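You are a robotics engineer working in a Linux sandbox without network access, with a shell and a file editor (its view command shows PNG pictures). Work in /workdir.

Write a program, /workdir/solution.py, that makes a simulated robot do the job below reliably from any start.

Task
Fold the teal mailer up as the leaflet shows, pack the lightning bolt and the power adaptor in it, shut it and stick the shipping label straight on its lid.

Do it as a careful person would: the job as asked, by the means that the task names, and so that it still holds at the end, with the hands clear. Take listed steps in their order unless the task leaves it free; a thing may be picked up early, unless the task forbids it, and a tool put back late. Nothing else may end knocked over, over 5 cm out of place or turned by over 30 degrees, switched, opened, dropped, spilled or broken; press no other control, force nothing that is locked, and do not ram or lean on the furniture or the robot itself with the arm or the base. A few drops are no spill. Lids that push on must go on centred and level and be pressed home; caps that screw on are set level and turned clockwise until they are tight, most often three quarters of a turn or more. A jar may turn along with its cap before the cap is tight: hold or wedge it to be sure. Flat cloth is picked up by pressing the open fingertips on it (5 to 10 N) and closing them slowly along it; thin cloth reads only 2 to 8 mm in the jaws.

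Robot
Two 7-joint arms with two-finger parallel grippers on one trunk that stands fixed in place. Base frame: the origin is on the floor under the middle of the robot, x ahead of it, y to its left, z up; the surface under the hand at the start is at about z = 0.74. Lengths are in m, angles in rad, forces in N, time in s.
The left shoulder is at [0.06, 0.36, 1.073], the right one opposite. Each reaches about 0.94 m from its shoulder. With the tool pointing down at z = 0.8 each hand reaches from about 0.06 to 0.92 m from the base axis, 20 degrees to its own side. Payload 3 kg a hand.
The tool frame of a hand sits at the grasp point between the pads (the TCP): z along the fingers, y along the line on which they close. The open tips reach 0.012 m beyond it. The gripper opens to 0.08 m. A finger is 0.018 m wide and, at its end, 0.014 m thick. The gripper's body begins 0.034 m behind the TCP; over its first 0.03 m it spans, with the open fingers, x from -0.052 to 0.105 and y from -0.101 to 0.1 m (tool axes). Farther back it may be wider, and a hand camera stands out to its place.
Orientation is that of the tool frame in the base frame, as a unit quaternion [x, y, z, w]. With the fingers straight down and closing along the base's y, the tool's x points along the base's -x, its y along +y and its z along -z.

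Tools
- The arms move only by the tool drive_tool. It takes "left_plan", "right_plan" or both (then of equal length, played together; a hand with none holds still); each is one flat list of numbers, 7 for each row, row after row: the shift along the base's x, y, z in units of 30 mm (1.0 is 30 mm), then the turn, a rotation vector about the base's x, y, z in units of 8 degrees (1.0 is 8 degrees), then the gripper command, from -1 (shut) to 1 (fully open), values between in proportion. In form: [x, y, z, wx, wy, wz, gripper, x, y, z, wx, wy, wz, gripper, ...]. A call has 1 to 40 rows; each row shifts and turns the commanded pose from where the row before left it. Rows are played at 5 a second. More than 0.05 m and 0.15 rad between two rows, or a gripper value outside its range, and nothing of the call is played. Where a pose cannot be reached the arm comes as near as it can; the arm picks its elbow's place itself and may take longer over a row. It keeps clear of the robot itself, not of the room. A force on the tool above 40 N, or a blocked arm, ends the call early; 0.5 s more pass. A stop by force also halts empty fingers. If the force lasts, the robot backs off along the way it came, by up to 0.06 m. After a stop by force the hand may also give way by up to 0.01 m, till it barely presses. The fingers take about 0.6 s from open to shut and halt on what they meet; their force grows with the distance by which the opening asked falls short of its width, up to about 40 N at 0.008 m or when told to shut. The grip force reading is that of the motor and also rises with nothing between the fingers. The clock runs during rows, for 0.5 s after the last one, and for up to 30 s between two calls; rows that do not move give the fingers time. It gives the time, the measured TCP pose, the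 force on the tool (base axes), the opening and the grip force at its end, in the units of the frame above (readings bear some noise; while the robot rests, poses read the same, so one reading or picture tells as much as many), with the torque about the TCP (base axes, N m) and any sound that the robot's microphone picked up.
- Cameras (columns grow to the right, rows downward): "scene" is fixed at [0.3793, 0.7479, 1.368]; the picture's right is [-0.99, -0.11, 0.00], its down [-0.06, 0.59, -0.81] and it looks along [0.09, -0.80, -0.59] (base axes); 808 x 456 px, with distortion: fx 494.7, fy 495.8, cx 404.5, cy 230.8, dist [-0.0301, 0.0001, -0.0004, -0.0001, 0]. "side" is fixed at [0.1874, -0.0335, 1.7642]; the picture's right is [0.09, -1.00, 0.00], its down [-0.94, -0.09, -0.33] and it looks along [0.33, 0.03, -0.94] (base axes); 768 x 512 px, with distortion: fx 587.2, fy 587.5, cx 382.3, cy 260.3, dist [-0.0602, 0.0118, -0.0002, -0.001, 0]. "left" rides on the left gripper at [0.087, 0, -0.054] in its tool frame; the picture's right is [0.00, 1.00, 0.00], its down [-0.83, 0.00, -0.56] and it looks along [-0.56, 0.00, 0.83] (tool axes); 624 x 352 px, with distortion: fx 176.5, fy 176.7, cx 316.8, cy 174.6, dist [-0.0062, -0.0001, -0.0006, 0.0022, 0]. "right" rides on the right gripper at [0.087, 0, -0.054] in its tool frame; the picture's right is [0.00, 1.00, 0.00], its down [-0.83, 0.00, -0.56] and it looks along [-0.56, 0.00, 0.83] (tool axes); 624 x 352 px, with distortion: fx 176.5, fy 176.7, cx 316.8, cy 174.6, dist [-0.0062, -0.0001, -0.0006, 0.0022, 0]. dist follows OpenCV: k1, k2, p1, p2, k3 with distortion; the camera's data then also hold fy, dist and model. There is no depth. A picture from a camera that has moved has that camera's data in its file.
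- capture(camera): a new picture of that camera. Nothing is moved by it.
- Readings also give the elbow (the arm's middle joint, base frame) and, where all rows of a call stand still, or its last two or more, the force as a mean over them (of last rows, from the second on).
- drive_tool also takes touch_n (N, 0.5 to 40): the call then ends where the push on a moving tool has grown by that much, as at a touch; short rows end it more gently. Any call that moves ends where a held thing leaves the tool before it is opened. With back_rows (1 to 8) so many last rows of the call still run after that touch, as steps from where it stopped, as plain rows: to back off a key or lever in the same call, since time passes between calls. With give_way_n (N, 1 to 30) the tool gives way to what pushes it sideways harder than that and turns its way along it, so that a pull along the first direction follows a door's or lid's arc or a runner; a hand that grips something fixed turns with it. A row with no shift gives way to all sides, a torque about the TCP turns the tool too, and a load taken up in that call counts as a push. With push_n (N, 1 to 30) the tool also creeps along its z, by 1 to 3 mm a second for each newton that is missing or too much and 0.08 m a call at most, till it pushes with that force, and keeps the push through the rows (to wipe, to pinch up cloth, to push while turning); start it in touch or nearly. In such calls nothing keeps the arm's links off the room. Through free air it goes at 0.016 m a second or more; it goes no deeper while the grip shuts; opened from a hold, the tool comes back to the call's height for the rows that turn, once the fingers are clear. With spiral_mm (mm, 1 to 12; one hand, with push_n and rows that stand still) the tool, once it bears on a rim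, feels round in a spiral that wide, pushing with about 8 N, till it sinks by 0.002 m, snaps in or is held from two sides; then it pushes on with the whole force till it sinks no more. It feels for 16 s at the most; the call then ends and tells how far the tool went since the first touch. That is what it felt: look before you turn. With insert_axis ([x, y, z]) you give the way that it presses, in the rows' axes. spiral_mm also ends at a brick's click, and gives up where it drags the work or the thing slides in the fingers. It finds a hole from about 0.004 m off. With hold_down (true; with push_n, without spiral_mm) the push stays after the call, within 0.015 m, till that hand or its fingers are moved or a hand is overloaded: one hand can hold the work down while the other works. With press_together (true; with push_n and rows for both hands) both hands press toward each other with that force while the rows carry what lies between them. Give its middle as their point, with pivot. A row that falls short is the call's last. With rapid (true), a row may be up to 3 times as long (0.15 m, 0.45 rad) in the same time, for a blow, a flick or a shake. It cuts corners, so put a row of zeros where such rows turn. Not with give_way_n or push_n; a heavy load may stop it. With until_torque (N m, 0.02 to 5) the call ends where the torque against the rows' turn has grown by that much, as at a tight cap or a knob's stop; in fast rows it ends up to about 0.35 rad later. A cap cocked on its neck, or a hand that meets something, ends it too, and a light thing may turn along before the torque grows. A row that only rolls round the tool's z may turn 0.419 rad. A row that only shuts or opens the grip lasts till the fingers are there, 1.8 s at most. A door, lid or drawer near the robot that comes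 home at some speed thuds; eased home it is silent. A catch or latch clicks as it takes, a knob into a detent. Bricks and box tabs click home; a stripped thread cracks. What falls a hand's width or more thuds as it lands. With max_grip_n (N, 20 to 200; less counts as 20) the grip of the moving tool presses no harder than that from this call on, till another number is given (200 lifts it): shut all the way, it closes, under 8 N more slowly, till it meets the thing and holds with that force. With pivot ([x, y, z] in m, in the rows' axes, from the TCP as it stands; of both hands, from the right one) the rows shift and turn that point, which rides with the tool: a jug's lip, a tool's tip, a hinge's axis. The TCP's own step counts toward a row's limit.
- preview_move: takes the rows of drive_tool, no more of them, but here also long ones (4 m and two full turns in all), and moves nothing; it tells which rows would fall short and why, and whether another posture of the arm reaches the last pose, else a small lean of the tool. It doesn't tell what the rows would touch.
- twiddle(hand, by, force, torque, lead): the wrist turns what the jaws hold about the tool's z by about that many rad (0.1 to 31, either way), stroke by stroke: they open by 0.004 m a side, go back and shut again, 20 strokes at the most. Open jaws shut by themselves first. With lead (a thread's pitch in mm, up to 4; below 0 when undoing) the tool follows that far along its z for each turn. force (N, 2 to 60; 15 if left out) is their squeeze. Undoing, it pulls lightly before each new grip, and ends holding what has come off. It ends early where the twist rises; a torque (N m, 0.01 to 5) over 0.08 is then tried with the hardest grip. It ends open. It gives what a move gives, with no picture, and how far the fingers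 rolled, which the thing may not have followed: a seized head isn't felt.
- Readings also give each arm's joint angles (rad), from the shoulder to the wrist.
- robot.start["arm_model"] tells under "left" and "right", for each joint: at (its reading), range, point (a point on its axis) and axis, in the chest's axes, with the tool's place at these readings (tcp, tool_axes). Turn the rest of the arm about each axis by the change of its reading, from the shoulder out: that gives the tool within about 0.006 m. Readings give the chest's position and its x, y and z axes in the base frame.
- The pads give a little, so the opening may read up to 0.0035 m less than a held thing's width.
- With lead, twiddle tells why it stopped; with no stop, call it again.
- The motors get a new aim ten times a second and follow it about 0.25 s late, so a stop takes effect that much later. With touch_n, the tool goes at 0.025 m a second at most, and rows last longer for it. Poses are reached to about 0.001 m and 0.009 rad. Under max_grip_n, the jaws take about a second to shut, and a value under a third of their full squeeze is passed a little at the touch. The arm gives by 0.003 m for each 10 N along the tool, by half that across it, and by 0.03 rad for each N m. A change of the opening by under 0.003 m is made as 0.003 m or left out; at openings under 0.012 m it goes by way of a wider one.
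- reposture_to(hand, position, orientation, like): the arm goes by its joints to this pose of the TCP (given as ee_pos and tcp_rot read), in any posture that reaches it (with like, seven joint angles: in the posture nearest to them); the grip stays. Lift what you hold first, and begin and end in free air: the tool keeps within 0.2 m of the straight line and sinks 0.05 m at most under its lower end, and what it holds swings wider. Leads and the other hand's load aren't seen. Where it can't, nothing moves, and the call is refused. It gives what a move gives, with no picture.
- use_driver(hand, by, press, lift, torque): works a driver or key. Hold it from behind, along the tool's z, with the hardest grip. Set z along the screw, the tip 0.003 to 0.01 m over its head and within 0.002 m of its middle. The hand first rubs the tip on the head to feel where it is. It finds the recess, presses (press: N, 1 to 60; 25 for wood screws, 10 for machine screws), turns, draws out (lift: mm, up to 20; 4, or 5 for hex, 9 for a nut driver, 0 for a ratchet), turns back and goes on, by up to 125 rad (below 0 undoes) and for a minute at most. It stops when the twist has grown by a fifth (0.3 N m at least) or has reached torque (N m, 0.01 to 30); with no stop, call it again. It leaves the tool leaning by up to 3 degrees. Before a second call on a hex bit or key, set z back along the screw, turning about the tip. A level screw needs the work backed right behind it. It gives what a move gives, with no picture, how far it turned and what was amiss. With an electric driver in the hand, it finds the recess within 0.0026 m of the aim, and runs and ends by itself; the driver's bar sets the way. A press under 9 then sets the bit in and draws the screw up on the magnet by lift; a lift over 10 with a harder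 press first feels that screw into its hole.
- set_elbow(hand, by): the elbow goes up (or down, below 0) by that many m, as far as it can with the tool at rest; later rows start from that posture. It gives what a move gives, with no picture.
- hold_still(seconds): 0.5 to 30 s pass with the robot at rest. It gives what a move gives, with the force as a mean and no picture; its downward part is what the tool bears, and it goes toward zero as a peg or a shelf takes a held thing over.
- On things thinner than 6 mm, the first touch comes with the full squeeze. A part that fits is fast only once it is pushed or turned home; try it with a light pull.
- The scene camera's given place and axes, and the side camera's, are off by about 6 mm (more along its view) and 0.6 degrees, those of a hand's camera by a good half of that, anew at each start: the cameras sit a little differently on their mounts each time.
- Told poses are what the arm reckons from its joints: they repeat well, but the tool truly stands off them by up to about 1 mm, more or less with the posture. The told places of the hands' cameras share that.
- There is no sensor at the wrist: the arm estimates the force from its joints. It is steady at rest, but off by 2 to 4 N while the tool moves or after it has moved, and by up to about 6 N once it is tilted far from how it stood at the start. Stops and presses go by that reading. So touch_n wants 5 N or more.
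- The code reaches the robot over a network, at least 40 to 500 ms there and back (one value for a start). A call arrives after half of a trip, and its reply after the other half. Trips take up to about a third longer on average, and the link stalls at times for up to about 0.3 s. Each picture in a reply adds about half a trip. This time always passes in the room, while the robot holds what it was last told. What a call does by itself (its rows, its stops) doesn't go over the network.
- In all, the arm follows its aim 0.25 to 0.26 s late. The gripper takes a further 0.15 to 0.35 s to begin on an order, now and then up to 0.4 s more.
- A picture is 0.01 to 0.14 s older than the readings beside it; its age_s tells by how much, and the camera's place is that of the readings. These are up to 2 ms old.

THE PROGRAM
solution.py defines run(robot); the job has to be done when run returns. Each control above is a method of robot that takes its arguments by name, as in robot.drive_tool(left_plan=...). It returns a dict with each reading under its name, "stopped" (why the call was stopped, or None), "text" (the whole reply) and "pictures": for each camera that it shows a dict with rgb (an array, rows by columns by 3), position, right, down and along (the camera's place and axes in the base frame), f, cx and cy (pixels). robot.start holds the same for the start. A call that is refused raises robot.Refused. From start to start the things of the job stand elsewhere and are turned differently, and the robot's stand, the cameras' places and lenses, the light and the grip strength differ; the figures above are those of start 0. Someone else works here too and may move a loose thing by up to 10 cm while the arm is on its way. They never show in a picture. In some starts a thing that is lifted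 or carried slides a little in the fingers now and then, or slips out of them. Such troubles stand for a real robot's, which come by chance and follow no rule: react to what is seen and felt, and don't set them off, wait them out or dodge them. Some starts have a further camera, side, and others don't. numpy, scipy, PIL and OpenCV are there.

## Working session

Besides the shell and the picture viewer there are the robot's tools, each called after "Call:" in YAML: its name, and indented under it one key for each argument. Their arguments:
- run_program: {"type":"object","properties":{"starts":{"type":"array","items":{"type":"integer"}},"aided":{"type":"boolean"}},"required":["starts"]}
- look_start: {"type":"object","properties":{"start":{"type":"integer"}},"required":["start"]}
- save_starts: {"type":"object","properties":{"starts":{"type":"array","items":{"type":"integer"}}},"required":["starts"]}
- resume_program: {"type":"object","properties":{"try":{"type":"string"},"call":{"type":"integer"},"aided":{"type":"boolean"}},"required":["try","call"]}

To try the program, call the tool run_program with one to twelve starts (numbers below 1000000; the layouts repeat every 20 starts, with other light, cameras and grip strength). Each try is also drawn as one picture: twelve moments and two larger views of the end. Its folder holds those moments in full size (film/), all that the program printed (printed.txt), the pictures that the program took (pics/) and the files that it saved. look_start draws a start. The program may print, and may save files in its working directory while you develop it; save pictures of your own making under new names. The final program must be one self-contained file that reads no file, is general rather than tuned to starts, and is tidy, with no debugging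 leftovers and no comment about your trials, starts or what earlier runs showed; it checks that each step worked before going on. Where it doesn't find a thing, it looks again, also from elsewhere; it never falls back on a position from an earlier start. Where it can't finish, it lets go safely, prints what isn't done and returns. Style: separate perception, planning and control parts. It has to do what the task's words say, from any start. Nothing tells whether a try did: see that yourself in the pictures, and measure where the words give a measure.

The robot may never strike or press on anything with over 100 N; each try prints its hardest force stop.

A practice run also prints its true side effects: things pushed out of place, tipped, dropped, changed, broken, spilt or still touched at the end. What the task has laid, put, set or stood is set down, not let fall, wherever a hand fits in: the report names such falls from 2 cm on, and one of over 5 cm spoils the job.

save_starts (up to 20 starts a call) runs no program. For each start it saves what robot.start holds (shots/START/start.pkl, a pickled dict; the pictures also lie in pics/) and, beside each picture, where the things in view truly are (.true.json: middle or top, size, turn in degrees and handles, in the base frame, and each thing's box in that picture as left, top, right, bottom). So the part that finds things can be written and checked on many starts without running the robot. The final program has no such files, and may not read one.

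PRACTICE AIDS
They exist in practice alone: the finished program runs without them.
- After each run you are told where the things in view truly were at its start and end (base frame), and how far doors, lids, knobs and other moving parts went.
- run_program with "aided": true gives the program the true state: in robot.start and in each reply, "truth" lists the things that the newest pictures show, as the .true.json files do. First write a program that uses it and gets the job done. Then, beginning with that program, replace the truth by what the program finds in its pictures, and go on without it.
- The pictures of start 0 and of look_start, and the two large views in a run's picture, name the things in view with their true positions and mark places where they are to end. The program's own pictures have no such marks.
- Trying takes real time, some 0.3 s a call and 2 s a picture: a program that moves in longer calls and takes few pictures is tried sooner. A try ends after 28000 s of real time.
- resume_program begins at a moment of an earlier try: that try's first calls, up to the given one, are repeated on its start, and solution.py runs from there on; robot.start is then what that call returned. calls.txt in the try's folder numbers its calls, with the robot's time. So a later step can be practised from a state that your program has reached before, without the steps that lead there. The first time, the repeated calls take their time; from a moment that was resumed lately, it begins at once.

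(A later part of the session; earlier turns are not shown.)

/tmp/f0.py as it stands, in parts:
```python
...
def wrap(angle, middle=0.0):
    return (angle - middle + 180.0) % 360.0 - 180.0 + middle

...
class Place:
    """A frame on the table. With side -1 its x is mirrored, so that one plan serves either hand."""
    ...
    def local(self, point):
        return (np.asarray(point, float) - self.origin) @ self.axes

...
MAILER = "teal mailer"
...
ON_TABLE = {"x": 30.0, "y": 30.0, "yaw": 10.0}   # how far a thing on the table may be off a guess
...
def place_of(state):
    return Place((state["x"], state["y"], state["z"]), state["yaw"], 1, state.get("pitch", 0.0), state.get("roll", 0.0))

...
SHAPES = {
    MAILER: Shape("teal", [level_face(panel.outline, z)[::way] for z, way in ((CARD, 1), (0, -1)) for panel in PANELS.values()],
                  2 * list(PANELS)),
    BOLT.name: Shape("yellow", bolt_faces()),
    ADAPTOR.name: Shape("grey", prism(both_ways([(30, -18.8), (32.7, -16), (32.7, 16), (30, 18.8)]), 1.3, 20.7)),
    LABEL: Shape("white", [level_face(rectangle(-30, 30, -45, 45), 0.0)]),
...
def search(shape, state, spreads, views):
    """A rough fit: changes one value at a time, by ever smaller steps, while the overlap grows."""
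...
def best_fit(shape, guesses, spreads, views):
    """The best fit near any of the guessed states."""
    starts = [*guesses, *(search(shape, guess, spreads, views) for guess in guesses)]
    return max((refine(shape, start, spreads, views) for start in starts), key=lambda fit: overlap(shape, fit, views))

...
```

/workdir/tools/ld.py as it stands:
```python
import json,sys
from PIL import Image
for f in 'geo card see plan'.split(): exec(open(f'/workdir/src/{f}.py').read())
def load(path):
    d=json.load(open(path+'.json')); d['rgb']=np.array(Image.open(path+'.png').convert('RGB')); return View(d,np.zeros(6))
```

```bash
cd /workdir && cat src/dev.py; ls runs/*/dbg.txt | tail -30 | tr '\n' ' '
```

```text
np.set_printoptions(precision=1, suppress=True, linewidth=250)
import pickle, time, traceback
NAMES={'front wall':'front','back wall':'back','lid':'lid','tuck flap':'tuck'}
for _s in('left','right'): NAMES.update({f'{_s} front ear':f'{_s} front ear',f'{_s} back ear':f'{_s} back ear',f'{_s} outer wall':f'{_s} outer',f'{_s} wall top':f'{_s} top',f'{_s} inner wall':f'{_s} inner',f'{_s} lid wing':f'{_s} wing'})
TRUTH={}; LOG=[]; FITS=[]
def take(r):
    for t in r.get('truth',[]): TRUTH[t['name'].replace('teal mailer ','')]=t
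def true_angles(): return {v:TRUTH[k]['now'] for k,v in NAMES.items() if k in TRUTH}
def short(A): return ' '.join(f"{''.join(w[0] for w in n.split())}={v:.0f}" for n,v in sorted(A.items()) if abs(v)>1.5 and n in PANELS and not(n.endswith(('top','inner','outer','ear')) and abs(v-90)<4))
def dbg(job,name,*hands,est=None):
    name=str(name); a=job.arms; B=job.box if 'yaw' in job.mailer else Place([0,0,0],0); out=f"{a.reply['clock']:.0f} #{len(LOG)} {name}:"
    for h in hands:
        p=a.measured(h); out+=f" {h[0]}{B.local(p.pos)} w{p.width:.1f} F{a.force(h)@B.axes} J{a.joints(h)}"
    m=TRUTH.get('teal mailer')
    if m and hands and not est: out+=f" box{B.local(np.array(m['centre'])*1000).round()} {m['yaw']:.0f}/{m['tilt']}"
    out+=''.join(' <'+l[:40]+'>' for l in a.reply['text'].split('\n') if 'heard' in l)
    if est:
        n,s=est; t=TRUTH.get(n); FITS.append((len(LOG),name,n,dict(s),dict(TRUTH))); out+=f" sup {s['support']:.2f}"
        if 'yaw' in s:
            out+=f" at({s['x']:.0f},{s['y']:.0f},{s['yaw']:.0f})"
            if t:
                d=wrap(s['yaw']-t['yaw']); d=d if n==MAILER else (d+90)%180-90
                out+=f" err({s['x']-t['centre'][0]*1000:.1f},{s['y']-t['centre'][1]*1000:.1f},{d:.1f})"
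            if n==MAILER: out+=' EST '+short(s)+' TRUE'
    if hands and not est or est and est[0]==MAILER: out+=' '+short(true_angles())
    open('dbg.txt','a').write(out+'\n')
    if name.startswith('===='): STATES.append((len(LOG)-1,name,{k:v for k,v in vars(job).items() if k not in('arms','eyes','troubles')},job.eyes.mounts)); STATES[-1]=pickle.dumps(plain(STATES[-1]))
STATES=[]
def plain(x):
    if isinstance(x,Place): return ('Place',list(map(float,x.origin)),x.yaw)
    if isinstance(x,Item): return x.name
    if isinstance(x,dict): return {k:plain(v) for k,v in x.items()}
    if isinstance(x,(list,tuple,set,np.ndarray)): return [plain(v) for v in x]
    return round(float(x),3) if isinstance(x,(float,np.floating)) else x
class Spy:
    def __init__(s,robot): s.robot=robot; LOG.append(('start',{},{x:v for x,v in robot.start.items() if x not in('pictures','truth')})); take(robot.start)
    def __getattr__(s,n):
        f=getattr(s.robot,n)
        if not callable(f) or n in('Refused',): return f
        def g(**k):
            t=time.time(); r=f(**k); take(r); LOG.append((n,k,{'real':time.time()-t,**{x:v for x,v in r.items() if x not in('pictures','truth')}})); return r
        return g
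def restore(job,S):
    _,_,V,M=S; P=lambda p:Place(p[1],p[2])
    job.mailer=V['mailer']; job.places={k:P(p) for k,p in V['places'].items()}; job.packed={i for i in ITEMS if i.name in V['packed']}; job.locked=set(V['locked'])
    job.labelled=V['labelled']; job.edge=V['edge']; job.left_end=V.get('left_end',600); job.sites=Sites(*map(P,V['sites']))
    for h in SIDE: job.eyes.mounts[h][:]=M[h]
def run(robot):
    job=Job(Spy(robot))
    try:
        steps=job.steps()
        if RESUME: restore(job,RESUME); steps=steps[[s.name for s in steps].index(RESUME[1][5:-2]):]
        for step in steps[:COUNT]:
            if not job.perform(step): print('NOT DONE',step.name); dbg(job,'NOT DONE '+step.name); break
        dbg(job,'end','left','right')
    except Exception: print("CRASH"); dbg(job,"CRASH "+traceback.format_exc()[-400:])
    finally:
        pickle.dump(LOG,open('log.pkl','wb')); pickle.dump((FITS,STATES,job.eyes.mounts),open('fits.pkl','wb'))
runs/080_start13/dbg.txt runs/080_start14/dbg.txt runs/080_start15/dbg.txt runs/080_start16/dbg.txt runs/080_start18/dbg.txt runs/080_start19/dbg.txt runs/080_start5/dbg.txt runs/081_start5/dbg.txt runs/082_start5/dbg.txt runs/083_start5/dbg.txt runs/085_start109/dbg.txt runs/085_start12/dbg.txt runs/085_start13/dbg.txt runs/085_start17/dbg.txt runs/085_start3/dbg.txt runs/085_start4/dbg.txt runs/087_start213/dbg.txt runs/088_start213/dbg.txt runs/089_start213/dbg.txt runs/090_start213/dbg.txt runs/091_start213/dbg.txt runs/092_start213/dbg.txt runs/093_start215/dbg.txt runs/094_start215/dbg.txt runs/095_start213/dbg.txt runs/095_start214/dbg.txt runs/095_start215/dbg.txt runs/096_start213/dbg.txt runs/097_start102/dbg.txt runs/097_start210/dbg.txt 
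```

```bash
cd /workdir && python3 - <<'E'
import pickle,glob,re,numpy as np
for f in 'geo card see plan'.split(): exec(open(f'/workdir/src/{f}.py').read())
from collections import defaultdict
R=defaultdict(list)
for d in sorted(glob.glob('runs/07[5-9]*/fits.pkl')+glob.glob('runs/08*/fits.pkl')+glob.glob('runs/09*/fits.pkl')):
    try: F,S,M=pickle.load(open(d,'rb'))
    except Exception as e: continue
    S=[pickle.loads(s) for s in S]
    for n,name,thing,s,T in F:
        if name!='look' or 'teal mailer' not in T or 'back wall' not in T or 'front wall' not in T: continue
        step=[x[1] for x in S if x[0]<=n][-1][5:-2]
        m=T['teal mailer']; B=Place(np.array(m['centre'])*1000,m['yaw'])
        R[step].append((*B.local(place_of(s).origin)[:2],s.get('front',0),T['front wall']['now'],s.get('back',0),T['back wall']['now'],s.get('lid',0),T.get('lid',{}).get('now',np.nan)))
np.set_printoptions(precision=1,suppress=True,linewidth=200)
print('dx dy front_e front_t back_e back_t lid_e lid_t')
for k,v in R.items():
    v=np.array(v); print(k,len(v)); print('  p5 ',np.nanpercentile(v,3,axis=0)); print('  p50',np.nanpercentile(v,50,axis=0)); print('  p97',np.nanpercentile(v,97,axis=0))
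E
```

```text
dx dy front_e front_t back_e back_t lid_e lid_t
raising the front wall 38
  p5  [-1.5 -1.9  0.   0.   0.   0.   0.   0. ]
  p50 [0.3 0.2 0.  0.  0.  0.  0.  0. ]
  p97 [ 2.   1.8 63.9 64.   0.   0.   0.   0. ]
raising the back wall 20
  p5  [-1.8 -1.9 59.5 60.6  0.   0.   0.   0. ]
  p50 [-0.   0.2 61.4 61.5  0.   0.   0.   0. ]
  p97 [ 2.1  1.8 64.1 63.6  0.   0.   0.   0. ]
standing the walls up 19
  p5  [-1.3 -1.9 58.7 59.3 57.1 55.1  0.   2.9]
  p50 [ 0.1 -0.1 60.6 61.5 58.4 56.3  0.   3.4]
  p97 [ 2.4  1.4 62.8 63.6 59.8 57.7  1.9  4.8]
rolling the left side 19
  p5  [-1.2 -2.2 81.  81.5 78.3 78.   1.3  4.6]
  p50 [ 0.1 -0.2 81.9 82.2 79.3 79.9  6.5  5.7]
  p97 [ 3.9  1.4 82.7 82.7 81.3 80.9  8.5  6.4]
rolling the right side 19
  p5  [-0.9 -1.9 86.6 87.3 85.6 87.6  3.3  3.2]
  p50 [ 1.3 -0.5 87.3 87.4 87.  87.7  4.4  3.5]
  p97 [ 5.1  1.7 88.3 87.4 88.1 88.5  7.3  4.3]
packing the lightning bolt 20
  p5  [-1.3 -3.2 88.7 88.9 86.  89.2  4.   3.5]
  p50 [ 0.7 -1.1 89.7 88.9 87.  89.2  7.2  4. ]
  p97 [ 3.8  0.9 90.7 89.  89.1 89.3  8.6  5. ]
packing the power adaptor 18
  p5  [-1.5 -3.2 89.2 89.  86.2 89.2  4.5  3.5]
  p50 [ 0.6 -1.3 90.3 89.  87.1 89.2  7.   4. ]
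  p97 [ 2.8  0.7 91.1 89.1 88.8 89.3  8.3  5.1]
creasing the tuck flap 18
  p5  [-1.3 -3.  89.5 89.  85.9 89.2  5.7  3.5]
  p50 [ 0.3 -1.1 90.7 89.  86.9 89.2  7.3  4. ]
  p97 [ 2.5  0.2 91.4 89.1 87.8 89.3  8.8  5.1]
creasing the left wing 18
  p5  [-0.9 -4.  89.5 89.1 85.1 89.3  6.3  3.9]
  p50 [ 0.6 -1.1 90.7 89.3 87.2 89.4  7.9  4.6]
  p97 [ 2.6  0.1 93.2 89.7 88.2 89.7  9.7  5.3]
creasing the right wing 19
  p5  [-1.3 -1.1 89.9 89.9 86.9 89.4  6.4  3.7]
  p50 [ 0.6 -0.1 90.9 90.  88.  89.9  7.6  4.4]
  p97 [ 1.9  1.5 97.  90.7 88.8 90.3  9.2  5. ]
squaring the wings 18
  p5  [-1.1 -1.  90.2 90.1 87.3 89.8  5.5  3.7]
  p50 [ 0.5  0.  91.2 90.4 88.3 90.   7.3  4.3]
  p97 [  1.8   1.2 101.9  90.9  89.5  90.4   8.8   5. ]
shutting the lid 19
  p5  [-1.5 -1.5 90.7 89.9 86.7 89.8  4.6  2.7]
  p50 [ 0.7  0.  91.2 90.4 88.1 90.   5.7  3.1]
  p97 [ 1.9  1.4 96.6 90.9 90.2 90.7 20.1 17.9]
laying the label on 18
  p5  [-1.2 -2.4 86.7 89.2 88.8 91.  82.1 89.2]
  p50 [  0.6   0.8  88.7  89.2  90.6  91.1 114.6  90.3]
  p97 [  2.9   3.4  95.8  89.4  93.4  91.2 124.6  91.4]
pressing the label on 36
  p5  [-1.8 -2.6 88.9 89.3 88.9 90.5 89.2 89.4]
  p50 [  0.3  -0.4  89.6  89.4  89.8  90.9 114.3  90.8]
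  p97 [  3.3   2.1  99.   89.5  90.8  91.  123.6  91.5]
sliding the sheet clear 4
  p5  [-1.7 -0.5  0.   0.   0.   0.   0.   0. ]
  p50 [-1.2  0.2  0.   0.   0.   0.   0.   0. ]
  p97 [-0.7  1.8  0.   0.   0.   0.   0.   0. ]
making room 5
  p5  [-0.2 -0.3  0.   0.   0.   0.   0.   0. ]
  p50 [ 0.9  0.1  0.   0.   0.   0.   0.  -0. ]
  p97 [ 1.6  1.   0.   0.   0.  -0.   0.  -0. ]
```

```bash
cd /workdir && grep -n '"front"\|"back"\|lid_angle\|"lid"\|self.mailer' src/job.py | sed -n 1,80p; cat > tools/wallfit.py <<'E'
exec(open('/workdir/tools/ld.py').read())
import glob,pickle
from collections import defaultdict
np.set_printoptions(precision=1,suppress=True,linewidth=200)
R=defaultdict(list)
ds=sorted(glob.glob('/workdir/runs/07[5-9]*/fits.pkl')+glob.glob('/workdir/runs/08*/fits.pkl'))
for f in ds[int(sys.argv[1])::2]:
    d=f[:-9]; F,S,M=pickle.load(open(f,'rb')); L=pickle.load(open(d+'/log.pkl','rb')); S=[pickle.loads(s) for s in S]
    ps=[p[:-4] for p in sorted(glob.glob(d+'/pics/*.png'),key=lambda p:int(re.search(r'pics/(\d+)_',p)[1])) if '/000_' not in p]
    caps=[i for i,l in enumerate(L) if l[0]=='capture']
    if len(caps)!=len(ps): print('skip',d,len(caps),len(ps)); continue
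    for n,name,thing,s,T in F:
        st=[x for x in S if x[0]<n]
        if name!='look' or not st or len(st[-1][2]['locked'])<2 or 'teal mailer' not in T: continue
        step=st[-1][1][5:-2]; wing='wing' in step
        k=sum(c<n for c in caps); V=[]
        for p in ps[k-(4 if wing else 2):k]:
            v=load(p); v.mount=M[p.split('_')[-1]]; V.append(v)
        m=T['teal mailer']; B=Place(np.array(m['centre'])*1000,m['yaw'])
        extra={'left wing':20.,'right wing':20.} if wing else {'tuck':20.} if 'tuck' in step else {'lid':20.,'tuck':20.} if 'shut' in step else {}
        lid=90. if 'shut' in step or 'label' in step else s['lid']+s['back']-89.5
        g={**s,'front':89.5,'back':89.5,'lid':lid}
        c=best_fit(SHAPES[MAILER],[g],{'lid':3.,'tuck':8.,**ON_TABLE,**extra},V)
        tl=T['back wall']['now']+T['lid']['now'] if 'lid' in T and 'back wall' in T else np.nan; tt=T.get('tuck flap',{}).get('now',np.nan)
        R[step].append([x for e in (s,c) for x in (*B.local(place_of(e).origin)[:2],wrap(e['yaw']-m['yaw']),e['back']+e['lid']-tl,e['tuck']-tt,100*e['support'])])
pickle.dump(dict(R),open(f'/tmp/wf{sys.argv[1]}.pkl','wb'))
E
(python3 tools/wallfit.py 0 & python3 tools/wallfit.py 1; wait) 2>&1 | tail -30; python3 - <<'E'
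import pickle,numpy as np
np.set_printoptions(precision=1,suppress=True,linewidth=200)
A,B=[pickle.load(open(f'/tmp/wf{i}.pkl','rb')) for i in (0,1)]
print('now: dx dy yaw lid tuck sup | fixed: ...')
for k in A:
    v=np.array(A[k]+B.get(k,[])); print(k,len(v))
    for q in (0,50,100): print('  ',np.nanpercentile(v,q,axis=0)[:6],np.nanpercentile(v,q,axis=0)[6:])
E
```

```text
23:        self.mailer = {"z": TABLE}   # its state, as last seen
33:        return place_of(self.mailer)
36:        return self.mailer.get(name, 0.0)
38:    def lid_angle(self):
39:        return self.crease("back") + self.crease("lid")
63:        self.mailer = self.find(MAILER, {"z": TABLE}, overview)
67:        self.mailer = self.eyes.calibrate(self.mailer, views + self.eyes.views())
68:        dbg(self, f'calibrated {self.eyes.mounts}', est=(MAILER, self.mailer))
69:        if self.mailer["support"] < 0.8:
88:        if self.crease("back") > 30:
89:            spreads = {"front": 3.0, "back": 3.0, "lid": 3.0, "tuck": 8.0, **spreads}
94:        guesses = [{**self.mailer, **expect}] + [self.mailer] * bool(expect)
98:            self.mailer = self.find(MAILER, self.mailer)
100:            fit = best_fit(SHAPES[MAILER], [self.mailer, {**self.mailer, **expect}], spreads, self.eyes.views())
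101:        self.mailer = {**fit, **{name: angle for side in self.locked for name, angle in rolled(HAND[side]).items()}}
105:        fit = best_fit(SHAPES[MAILER], [self.mailer], ON_TABLE, self.eyes.views(*hands))
109:            self.mailer = fit
156:        self.mailer.update(zip("xyz", frame.origin + shift))
211:            guesses = [{**self.mailer, "front": angle} for angle in (3.0, 22.0)]
212:            fit = best_fit(SHAPES[MAILER], guesses, {"x": 4.0, "y": 4.0, "yaw": 1.5, "front": 8.0}, self.eyes.views())
214:            if fit["front"] > LOOSE:
231:        if self.crease("front") < LOOSE:
244:        options, wall = [], self.crease("front")
256:        arms, wall = self.arms, self.crease("front")
278:        guess = {**self.mailer, **state_of(frame), "front": HANGING, "back": 0.0}
279:        fit = best_fit(SHAPES[MAILER], [guess], {**ON_TABLE, "z": 20.0, "pitch": 6.0, "roll": 6.0, "back": 5.0}, self.eyes.views(hand))
280:        dbg(self, f'hanging {place_of(fit).origin - frame.origin} {np.array([fit[k] for k in ("yaw", "pitch", "roll", "back")])} {fit["support"]:.2f}', hand, est=(MAILER, fit))
303:                guesses = [{**self.mailer, **state_of(site), "back": back} for back in (57.0, 0.0)]
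308:            self.mailer.update(state_of(site))
317:        clear = HALF_DEPTH + 229 * cos(min(self.crease("back"), 80)) + 65
355:        self.mailer.update(state_of(site))
614:        arms, hand, least = self.arms, HAND[box.side], (self.lid_angle(), self.crease("tuck"))
631:        if self.lid_angle() < 150:
735:                        {**rolled(name), "front": 88.0, "back": 88.0},
750:            Step("raising the front wall", self.raise_front, {"front": 60.0}, reached(front=45)),
751:            Step("raising the back wall", self.begin_back, {"back": 57.0, "front": 60.0}, reached(back=45)),
752:            Step("standing the walls up", self.overfold_walls, {"front": 82.0, "back": 79.0}, reached(front=75, back=73)),
758:            Step("shutting the lid", self.shut_lid, {"lid": 90.0, "tuck": 89.0}, reached(lid=78)),
skip /workdir/runs/078_start2 10 11
skip /workdir/runs/078_start11 10 11
skip /workdir/runs/078_start14 12 13
skip /workdir/runs/078_start7 10 11
now: dx dy yaw lid tuck sup | fixed: ...
packing the lightning bolt 20
   [-1.5 -3.5 -0.7 -0.1 -2.3 82. ] [-1.6 -2.3 -0.9 -0.9  0.1 83.2]
   [ 0.7 -1.1  0.1  0.9 -0.7 86.7] [ 0.6 -0.5  0.1 -0.3  1.  88.9]
   [ 3.8  1.2  0.8  1.3  1.  93.6] [ 3.8  1.1  0.9  0.   1.7 95. ]
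packing the power adaptor 18
   [-1.6 -3.3 -0.7  0.  -1.4 82. ] [-1.7 -2.2 -0.7 -0.9  0.  80.5]
   [ 0.6 -1.3  0.1  0.8 -0.8 86.9] [ 0.6 -0.4  0.1 -0.3  1.  89.6]
   [ 3.9  1.   0.7  1.1  0.8 93.3] [ 3.8  1.5  0.8  0.   1.8 94.5]
creasing the tuck flap 18
   [-1.6 -3.  -0.9  0.4 -2.2 81. ] [-1.6 -1.5 -0.9 -0.8  0.3 85.1]
   [ 0.3 -1.1  0.   0.7 -0.6 86. ] [ 0.3 -0.1  0.1 -0.3  0.9 88.1]
   [ 3.3  0.4  0.9  1.3  0.3 91.8] [ 3.3  1.5  1.   0.1  2.  96.9]
creasing the left wing 18
   [-1.  -4.3 -0.9  0.3 -0.7 71.7] [-3.7 -3.6  0.5 -1.3 -6.  53.5]
   [ 0.6 -1.1 -0.   0.9  0.3 78.7] [-2.2 -2.6  1.8 -0.8 -0.4 57.3]
   [ 3.2  0.2  0.3  1.6  3.6 83.8] [ 0.1  0.7  2.8 -0.   5.1 65.2]
creasing the right wing 19
   [-1.7 -1.4 -0.6  0.4 -2.2 74.7] [-1.8 -0.8 -0.6 -0.  -1.  82.8]
   [ 0.6 -0.1  0.   1.3 -1.  85.5] [ 0.6  0.8 -0.   0.8 -0.4 87. ]
   [ 2.3  1.5  0.7  2.7  0.9 87.8] [ 2.5  1.9  0.7  1.8  1.2 90.9]
squaring the wings 18
   [-1.6 -1.  -0.7  0.4 -1.7 74.4] [-1.6 -0.8 -0.7  0.1 -1.3 81.6]
   [ 0.5  0.   0.1  1.2 -1.2 83. ] [ 0.6  0.7  0.2  0.9 -0.7 84.3]
   [ 2.   1.4  0.8  1.8  0.2 87.3] [ 2.   1.9  0.9  1.2  1.3 88.8]
shutting the lid 19
   [-1.7 -2.2 -0.7 -0.5 -2.  76.7] [ -8.4  -0.4  -3.7  11.3 -21.6  12.6]
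   [ 0.7  0.  -0.2  0.8 -1.  87.4] [ 0.6 26.   0.2 78.1 19.6 42.7]
   [ 2.3  1.4  0.7  1.3  0.7 90.9] [  2.   88.   11.6 133.5  38.6  72.4]
laying the label on 18
   [ -1.5  -2.5  -0.5 -10.2  -8.5  82.5] [-1.5 -3.4 -0.7 -7.4 -8.5 84.5]
   [ 0.6  0.8 -0.1 24.8 15.9 89.9] [ 0.6 -0.5 -0.2 -5.1 16.3 91.6]
   [ 4.   3.8  0.3 32.8 58.5 95.6] [ 4.   1.1  0.5  2.7 59.6 95.9]
pressing the label on 36
   [ -2.1  -3.7  -0.5  -4.4 -13.8  80. ] [ -2.1  -2.9  -0.5  -7.4 -12.1  80.4]
   [ 0.3 -0.4 -0.2 23.7 16.2 90. ] [ 0.4 -0.6 -0.2 -4.8 16.6 90.7]
   [ 3.9  2.1  0.5 32.5 63.9 95.6] [ 3.8  1.3  0.4  0.6 64.7 96. ]
```

```bash
cd /workdir && sed -i 's/st=\[x for x in S if x\[0\]<n\]/st=[x for x in S if x[0]<n-1]/' tools/wallfit.py && (python3 tools/wallfit.py 0 & python3 tools/wallfit.py 1; wait) 2>&1 | grep -v skip | tail -30; python3 - <<'E'
import pickle,numpy as np
np.set_printoptions(precision=1,suppress=True,linewidth=200)
A,B=[pickle.load(open(f'/tmp/wf{i}.pkl','rb')) for i in (0,1)]
print('now: dx dy yaw lid tuck sup | fixed: ...')
for k in A:
    v=np.array(A[k]+B.get(k,[])); print(k,len(v))
    for q in (0,50,100): print('  ',np.nanpercentile(v,q,axis=0)[:6],np.nanpercentile(v,q,axis=0)[6:])
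E
sed -n 345,470p src/job.py
```

```text
now: dx dy yaw lid tuck sup | fixed: ...
packing the lightning bolt 20
   [-1.6 -3.5 -0.7  0.  -1.6 82. ] [-1.7 -2.2 -0.7 -0.9  0.  80.5]
   [ 0.6 -1.5  0.1  0.8 -0.8 86.9] [ 0.6 -0.4  0.1 -0.3  0.9 89.6]
   [ 3.9  1.   0.7  1.2  0.8 93.6] [ 3.8  1.5  0.8  0.   1.8 94.5]
packing the power adaptor 18
   [-1.6 -3.  -0.9  0.4 -2.2 81. ] [-1.6 -1.5 -0.9 -0.7  0.1 85.1]
   [ 0.3 -1.1  0.   0.7 -0.6 86. ] [ 0.3 -0.   0.1 -0.2  0.8 88.1]
   [ 3.3  0.4  0.9  1.3  0.3 91.8] [ 3.3  1.5  1.   0.1  1.8 96.7]
creasing the tuck flap 18
   [-1.  -4.3 -0.9  0.3 -0.7 71.7] [-0.9 -1.5 -0.7 -0.5  0.2 77.1]
   [ 0.6 -1.1 -0.   0.9  0.3 78.7] [ 0.7 -0.2  0.2  0.2  1.  80.3]
   [ 3.2  0.2  0.3  1.6  3.6 83.8] [ 3.1  1.7  0.4  0.6  4.5 84.4]
creasing the left wing 18
   [-1.7 -1.4 -0.6  0.4 -2.2 74.7] [-1.8 -0.8 -0.6 -0.  -1.  82.8]
   [ 0.6 -0.1  0.1  1.3 -1.  85.4] [ 0.6  0.7 -0.   0.8 -0.5 86.9]
   [ 2.3  1.5  0.7  2.7  0.9 87.8] [ 2.5  1.9  0.7  1.8  1.2 90.9]
creasing the right wing 19
   [-1.6 -1.  -0.7  0.4 -1.7 74.4] [-1.6 -0.8 -0.7  0.1 -1.3 81.6]
   [ 0.5  0.   0.1  1.2 -1.2 83.1] [ 0.6  0.7  0.1  0.9 -0.7 84.4]
   [ 2.   1.4  0.8  1.9  0.2 87.3] [ 2.   1.9  0.9  1.5  1.3 88.9]
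squaring the wings 18
   [-1.7 -2.2 -0.7 -0.5 -2.  76.7] [-1.7 -1.2 -0.8 -0.7 -1.1 84. ]
   [ 0.6  0.  -0.1  0.8 -1.  87.4] [ 0.5  0.8 -0.1  0.3 -0.4 88.2]
   [ 2.3  1.4  0.7  1.3  0.7 90.9] [ 2.2  2.2  0.7  0.7  1.6 92.4]
shutting the lid 19
   [ -1.5  -2.5  -0.7 -10.2  -8.5  82.5] [-1.5 -2.5 -0.7 -9.8 -9.  72.4]
   [ 0.6  0.7 -0.1 23.8 15.9 89.6] [ 0.7 -0.2 -0.1 25.5 15.9 91.8]
   [ 4.   3.8  0.3 32.8 58.5 95.6] [ 4.   1.4  0.5 85.  65.1 95.4]
laying the label on 18
   [ -1.8  -3.7  -0.4  -4.4 -11.1  80. ] [ -1.7  -2.9  -0.5  -7.4 -12.1  83.3]
   [ 0.4 -0.2 -0.2 23.7 16.2 89.4] [ 0.5 -0.6 -0.2 -4.6 16.6 90.4]
   [ 3.9  2.1  0.3 32.5 63.  95.6] [ 3.8  0.8  0.4  0.2 63.5 96. ]
pressing the label on 18
   [ -2.1  -2.6  -0.5  -3.2 -13.8  85. ] [ -2.1  -2.9  -0.5  -7.3 -12.1  80.4]
   [ 0.3 -0.4 -0.1 23.7 16.3 90.3] [ 0.4 -0.6 -0.2 -4.9 16.6 91. ]
   [ 3.4  2.1  0.5 32.4 63.9 95.6] [ 3.4  1.3  0.4  0.6 64.7 95. ]
        self.confirm()
        arms.go(holder, 20.0, backed(there, 35), there)
        arms.pinch(holder, "the front wall")
        dbg(self, 'holding', holder)

    def drag(self, site, side):
        """Draws the box to a site by its front wall, which the hand opposite `side` holds."""
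        frame, goal = self.box.mirrored(side), site.mirrored(side)
        self.arms.go_both({HAND[side]: [watch(side, site.origin, 230)], HAND[-side]: [wall_hold(frame, 0)]})
        self.arms.go(HAND[-side], wall_hold(goal, 0), step=12, turn=3)
        self.mailer.update(state_of(site))
        return goal

    def leave_front_wall(self, frame):
        arms, holder = self.arms, HAND[-frame.side]
        arms.let_go(holder, 30, -4 * UP)
        there = arms.told[holder]
        arms.go(holder, backed(there, 45), shifted(there, frame.axes @ (-60, -20, 90)), shifted(there, frame.axes @ (-150, 10, 170)))

    def fold_ears(self, frame, fixed):
        """Turns one side's ears in. The walls are `fixed` once the other side is rolled."""
        arms, hand = self.arms, HAND[frame.side]
        out = frame.axes @ (1, 0, 0)

        def front(angle):
            return ear_push(frame, -1, angle, 0, (0, 0), 88 if fixed else HELD)

        def back(angle):
            return back_ear_push(frame, angle, fixed)

        arms.go(hand, shifted(front(-18), 90 * UP + 40 * out), shifted(front(-18), 50 * UP), front(-18),
                15.0, *map(front, range(-10, 147, 12)))
        arms.wait(3)
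        dbg(self, 'dwell', hand)
        start = shifted(back(0), frame.axes @ (3, 14, 0))
        arms.go(hand, *map(front, range(130, 69, -20)), frame.pose((175, -60, 110), 0, width=80),
                shifted(start, 50 * out + 50 * UP), shifted(start, 25 * out), start, 15.0, *map(back, range(0, 151, 10)))
        arms.wait(3)
        dbg(self, 'dwell', hand)
        arms.go(hand, *map(back, range(135, 74, -15)), shifted(back(75), 40 * UP + 10 * out))
        if fixed:
            arms.go(hand, frame.pose((220, -20, 130), -90))
            return
        arms.go(hand, back_ear_pinch(frame, 68, 40, 45), back_ear_pinch(frame, 68, 40))
        arms.pinch(hand, "the back ear")
        arms.go(hand, *[back_ear_pinch(frame, wall, 0) for wall in range(72, 97, 3)])
        arms.grip(hand, 30)
        arms.go(hand, back_ear_pinch(frame, 86, 30), back_ear_pinch(frame, 86, 30, 50),
                shifted(back_ear_pinch(frame, 80, 0, 70), 120 * out))

    def check_ears(self, frame):
        hand = HAND[frame.side]
        self.arms.go(hand, ramp(frame, 270, 140, 0, 35))
        view, = self.eyes.views(hand)
        dbg(self, f'ears {[view.shows("teal", unfolded_ear(frame, way)).mean().round(1) for way in (-1, 1)]}', hand)
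        if any(view.shows("teal", unfolded_ear(frame, way)).mean() > 0.7 for way in (-1, 1)):
            raise Trouble("an ear has not stayed in")

    def roll_side(self, frame, fixed):
        """Tips the box to get under a side flap, rolls that over the ears and presses its tabs home."""
        arms, worker, holder = self.arms, HAND[frame.side], HAND[-frame.side]
        tipping = [wall_hold(frame, 0, roll, 95 if fixed else 141) for roll in np.linspace(0, 20 if fixed else 17, 7)]
        arms.go(worker, ramp(frame, 270, 140, 0, 35))
        arms.go(holder, *tipping)
        arms.go(worker, ramp(frame, 240, 60, 0, 35), ramp(frame, 190, 48, 0, 35), step=20)
        arms.go(holder, *tipping[::-1])
        raising = (175, 70, 0, 33), (160, 91, -30, 30), (139, 103, -70, 25), (119, 106, -90, 25), (97, 99, -90, 30)
        arms.go(worker, *[ramp(frame, *key) for key in raising], step=10)
        dbg(self, 'raised', worker)
        rolling = ((161, 62, 30, 60), (161, 62, 30, 60), (142, 48, 35, 60), (133, 38, 35, 60), (112, 48, 26, 48),
                   (94, 50, 16, 46), (94, 32, 12, 40), (94, 27, 8, 26), (95, 27, 4, 17))
        ready = astride(frame, 97, 24.5, 0, 15)
        arms.go(worker, *[astride(frame, *key) for key in rolling], ready, ready, step=5, loose=True)
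        dbg(self, 'rolled', worker)
        arms.clicks = 0
        for width in (8.4, 8.0, 8.8, 8.6, 8.2, 8.8) * 4:
            arms.press(worker, 22, 18, width)
            dbg(self, f'press {width}', worker)
            arms.press(worker, 22, 8, 15)
            dbg(self, 'open', worker)
            if arms.clicks:
                break
            arms.let_up(worker, 11)
            arms.go(worker, ready, step=2, loose=True)
        arms.press(worker, 27, 8, 22)
        arms.let_up(worker, 20)
        if arms.clicks:
            self.locked.add(frame.side)
        arms.go(worker, astride(frame, 105, 110, 0, 30), astride(frame, 200, 180, 0, 30))

    def make_side(self, side, site, then):
        worker, fixed = HAND[side], -side in self.locked
        path = [self.watching(worker), watch(side, site.origin, 230), *side_extremes(site.mirrored(side), fixed)]
        self.arms.ready({worker: path}, self.attempt // 2, 85)
        self.take_front_wall(self.box.mirrored(side))
        frame = self.drag(site, side)
        if self.crease(worker + " outer") < 20:
            self.fold_ears(frame, fixed)
            self.check_ears(frame)
        self.roll_side(frame, fixed)
        self.leave_front_wall(self.drag(then, side))

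    # ---- packing

    def holds(self, item):
        return abs(self.arms.measured("left").width - item.width) < 6

    def pick(self, item, goal):
        """Picks an item up with the left hand, in a posture that also suits the goal."""
        arms, hand = self.arms, "left"
        place = handy(item, self.places[item.name])
        arms.ready({hand: [watch(-1, self.sites.home.origin), over_item(item, place, 160, 70), item_grasp(item, place, 30, 70),
                           over_item(item, goal, 130, 0), item_grasp(item, goal, 6, 0)]}, self.attempt // 2)
        arms.go(hand, over_item(item, place, 160, 70))
        for height in (110, 40, 40, 40):
            arms.go(hand, over_item(item, place, height, 70))
            fit = best_fit(SHAPES[item.name], [state_of(place)], ON_TABLE, self.eyes.views(hand))
            dbg(self, f'hover {height}', est=(item.name, fit))
            if fit["support"] < GLIMPSED:
                raise Trouble(f"the {item.name} is not where it was")
            shift = np.linalg.norm(place_of(fit).origin - place.origin)
            self.places[item.name] = place = handy(item, place_of(fit))
            if height == 40 and shift < 6:
                break
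        arms.go(hand, over_item(item, place, 40, 70), 15.0, item_grasp(item, place, 30, 70), item_grasp(item, place, item.grip_z, 70))
        arms.grip(hand, 0)
```

```bash
cd /workdir && ls view | grep -i leaf; ls -t view | head -5; python3 - <<'E'
import json,glob
for f in glob.glob('/workdir/shots/7/pics/*.true.json'):
    for t in json.load(open(f))['things']:
        if 'label' in t['name'] or 'goal' in json.dumps(t): print(f[-20:],json.dumps(t)[:400])
E
```

```text
held.png
ends.png
a312.png
a.png
m.png
s/000_side.true.json {"name": "shipping label", "centre": [0.555, -0.231, 0.815], "size": [0.06, 0.09, 0.0], "yaw": -89.0, "tilt": 0, "foot_top_z": [0.814, 0.816]}
/000_scene.true.json {"name": "shipping label", "centre": [0.555, -0.231, 0.815], "size": [0.06, 0.09, 0.0], "yaw": -89.0, "tilt": 0, "foot_top_z": [0.814, 0.816]}
/000_right.true.json {"name": "shipping label", "centre": [0.555, -0.231, 0.815], "size": [0.06, 0.09, 0.0], "yaw": -89.0, "tilt": 0, "foot_top_z": [0.814, 0.816], "box": [160, 121, 219, 173]}
s/000_left.true.json {"name": "shipping label", "centre": [0.555, -0.231, 0.815], "size": [0.06, 0.09, 0.0], "yaw": -89.0, "tilt": 0, "foot_top_z": [0.814, 0.816], "box": [-6, 183, 18, 203]}
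```

```bash
cd /workdir && python3 - <<'E'
from PIL import Image
import glob
a=Image.open('runs/099_start303/film/00_0s.png'); print(a.size)
S=Image.new('RGB',(1700,800))
b=Image.open('shots/7/pics/000_side.png'); print(b.size)
c=Image.open('runs/098_start309/pics/471_right.png').crop((180,110,400,260)).resize((880,600),Image.LANCZOS)
S.paste(c,(0,0)); S.paste(b.crop((170,0,580,200)).resize((820,400),Image.LANCZOS),(880,0))
S.paste(Image.open('shots/0/pics/000_side.png').crop((170,0,580,200)).resize((820,400),Image.LANCZOS),(880,400))
S.save('view/a.png')
E
```

```text
(640, 400)
(768, 512)
```

View /workdir/view/a.png

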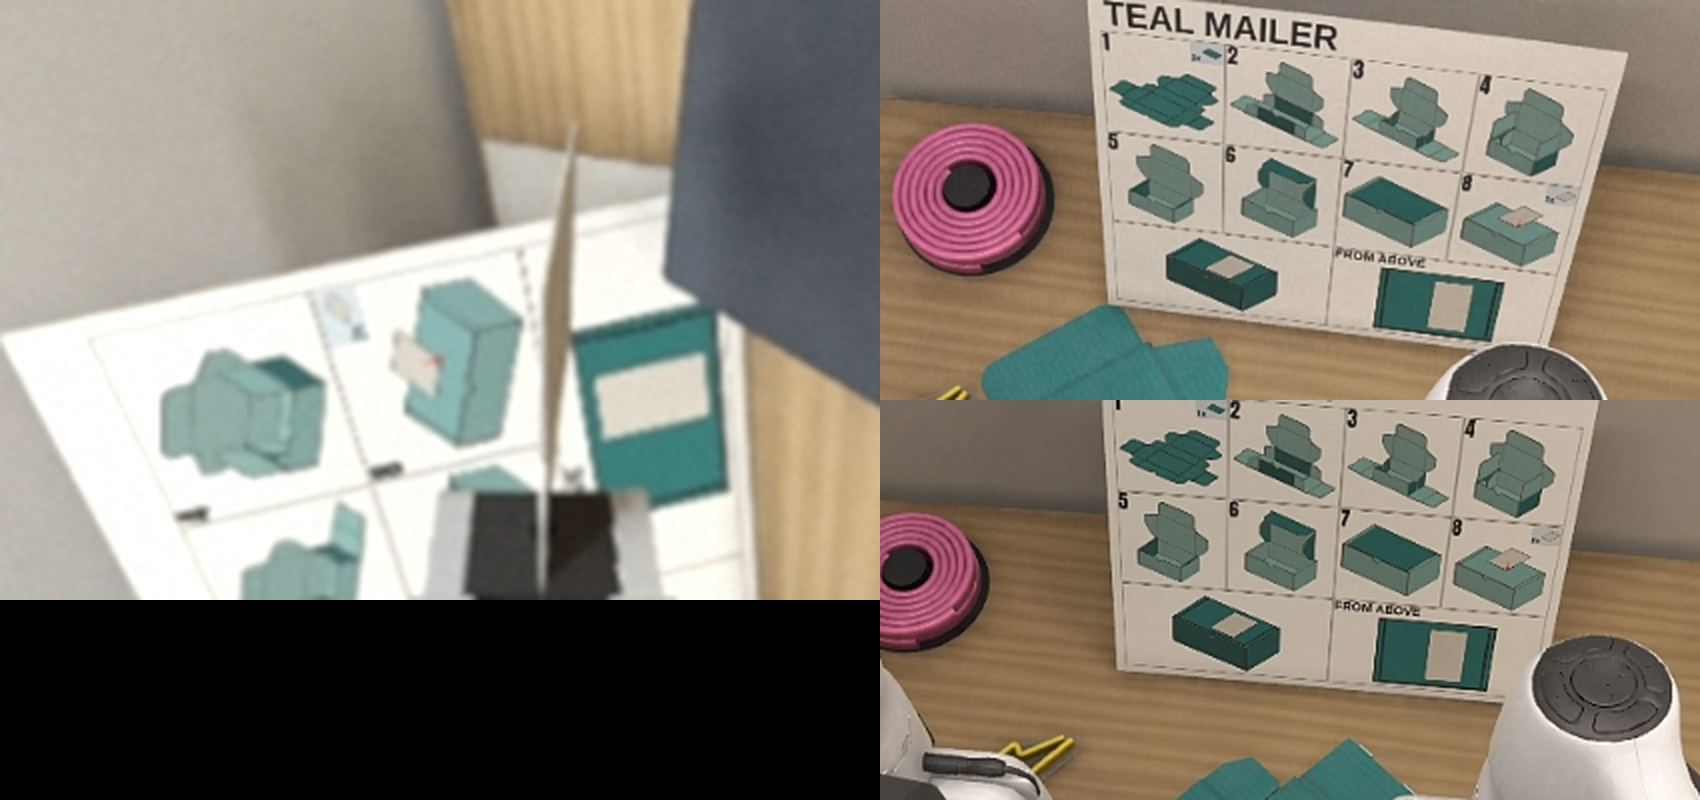

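```bash
cd /workdir && python3 - <<'E'
import cv2,numpy as np,glob
from PIL import Image
out=[]
for n in range(20):
    f=f'shots/{n}/pics/000_side.png'
    try: im=np.array(Image.open(f).convert('RGB')).astype(np.float32)
    except Exception: continue
    im=cv2.resize(im,None,fx=6,fy=6,interpolation=cv2.INTER_CUBIC)
    r,g,b=im.transpose(2,0,1); m=(r<0.5*np.percentile(r,60)).astype(np.uint8)
    cs,h=cv2.findContours(m,cv2.RETR_CCOMP,cv2.CHAIN_APPROX_NONE)
    for i,c in enumerate(cs):
        A=cv2.contourArea(c)
        if h[0][i][3]>=0 or not 30000<A<160000: continue
        kids=[cs[j] for j in range(len(cs)) if h[0][j][3]==i and 0.17<cv2.contourArea(cs[j])/A<0.3]
        q=cv2.approxPolyDP(c,0.02*cv2.arcLength(c,True),True)
        if len(kids)!=1 or len(q)!=4: continue
        q=q[:,0].astype(np.float32); ctr=q.mean(0); q=q[np.argsort(np.arctan2(*(q-ctr).T[::-1]))]
        H=cv2.getPerspectiveTransform(q,np.float32([(-94.7,57.8),(94.7,57.8),(94.7,-57.8),(-94.7,-57.8)]))
        k=cv2.perspectiveTransform(kids[0].astype(np.float32),H)[:,0]
        M=cv2.moments(k); print(n,np.round([M['m10']/M['m00'],M['m01']/M['m00']],1),np.round(np.percentile(k,[5,95],axis=0).T.ravel(),1))
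        H2=cv2.getPerspectiveTransform(q,np.float32([(20,20),(399,20),(399,251),(20,251)])); out.append(cv2.warpPerspective(im,H2,(420,272)))
Image.fromarray(np.clip(np.hstack([np.mean(out,0)]+out[:2]),0,255).astype(np.uint8)).save('view/a.png')
E
```

```text
0 [19.5  0.1] [-12.2  51.1 -47.9  48. ]
1 [-21.1   0.2] [-52.2  10.2 -49.8  49.7]
2 [20.8 -0.4] [-11.6  53.3 -50.   49.2]
5 [ -0.  -12.6] [-78.4  78.7 -31.9   6.6]
7 [21.  -0.8] [-11.2  53.  -50.   48.6]
9 [19.8 -0.5] [-13.7  53.5 -51.5  50.7]
11 [22.1 -0.5] [ -9.8  54.5 -48.7  47.9]
17 [20.9  0.1] [-10.9  52.9 -47.5  47.8]
19 [16.5 -2.7] [-16.   48.5 -52.6  47. ]
```

View /workdir/view/a.png

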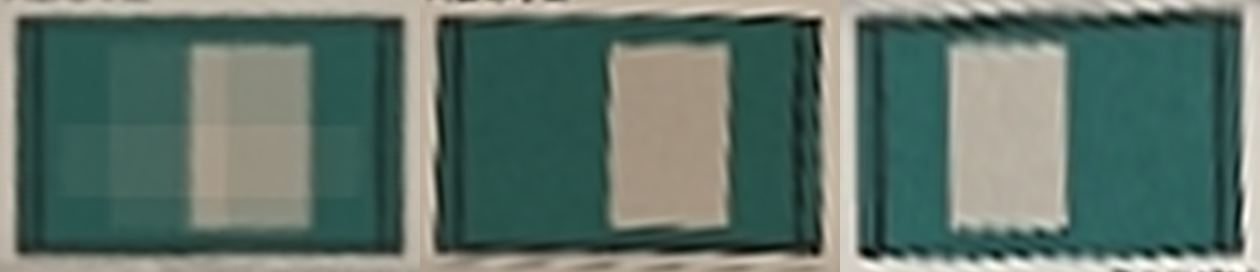

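```bash
cd /workdir && python3 - <<'E'
from PIL import Image
S=Image.new('RGB',(1536,512))
for i,n in enumerate((1,5)): S.paste(Image.open(f'shots/{n}/pics/000_side.png'),(768*i,0))
S.save('view/a.png')
E
```

```text
(no output)
```

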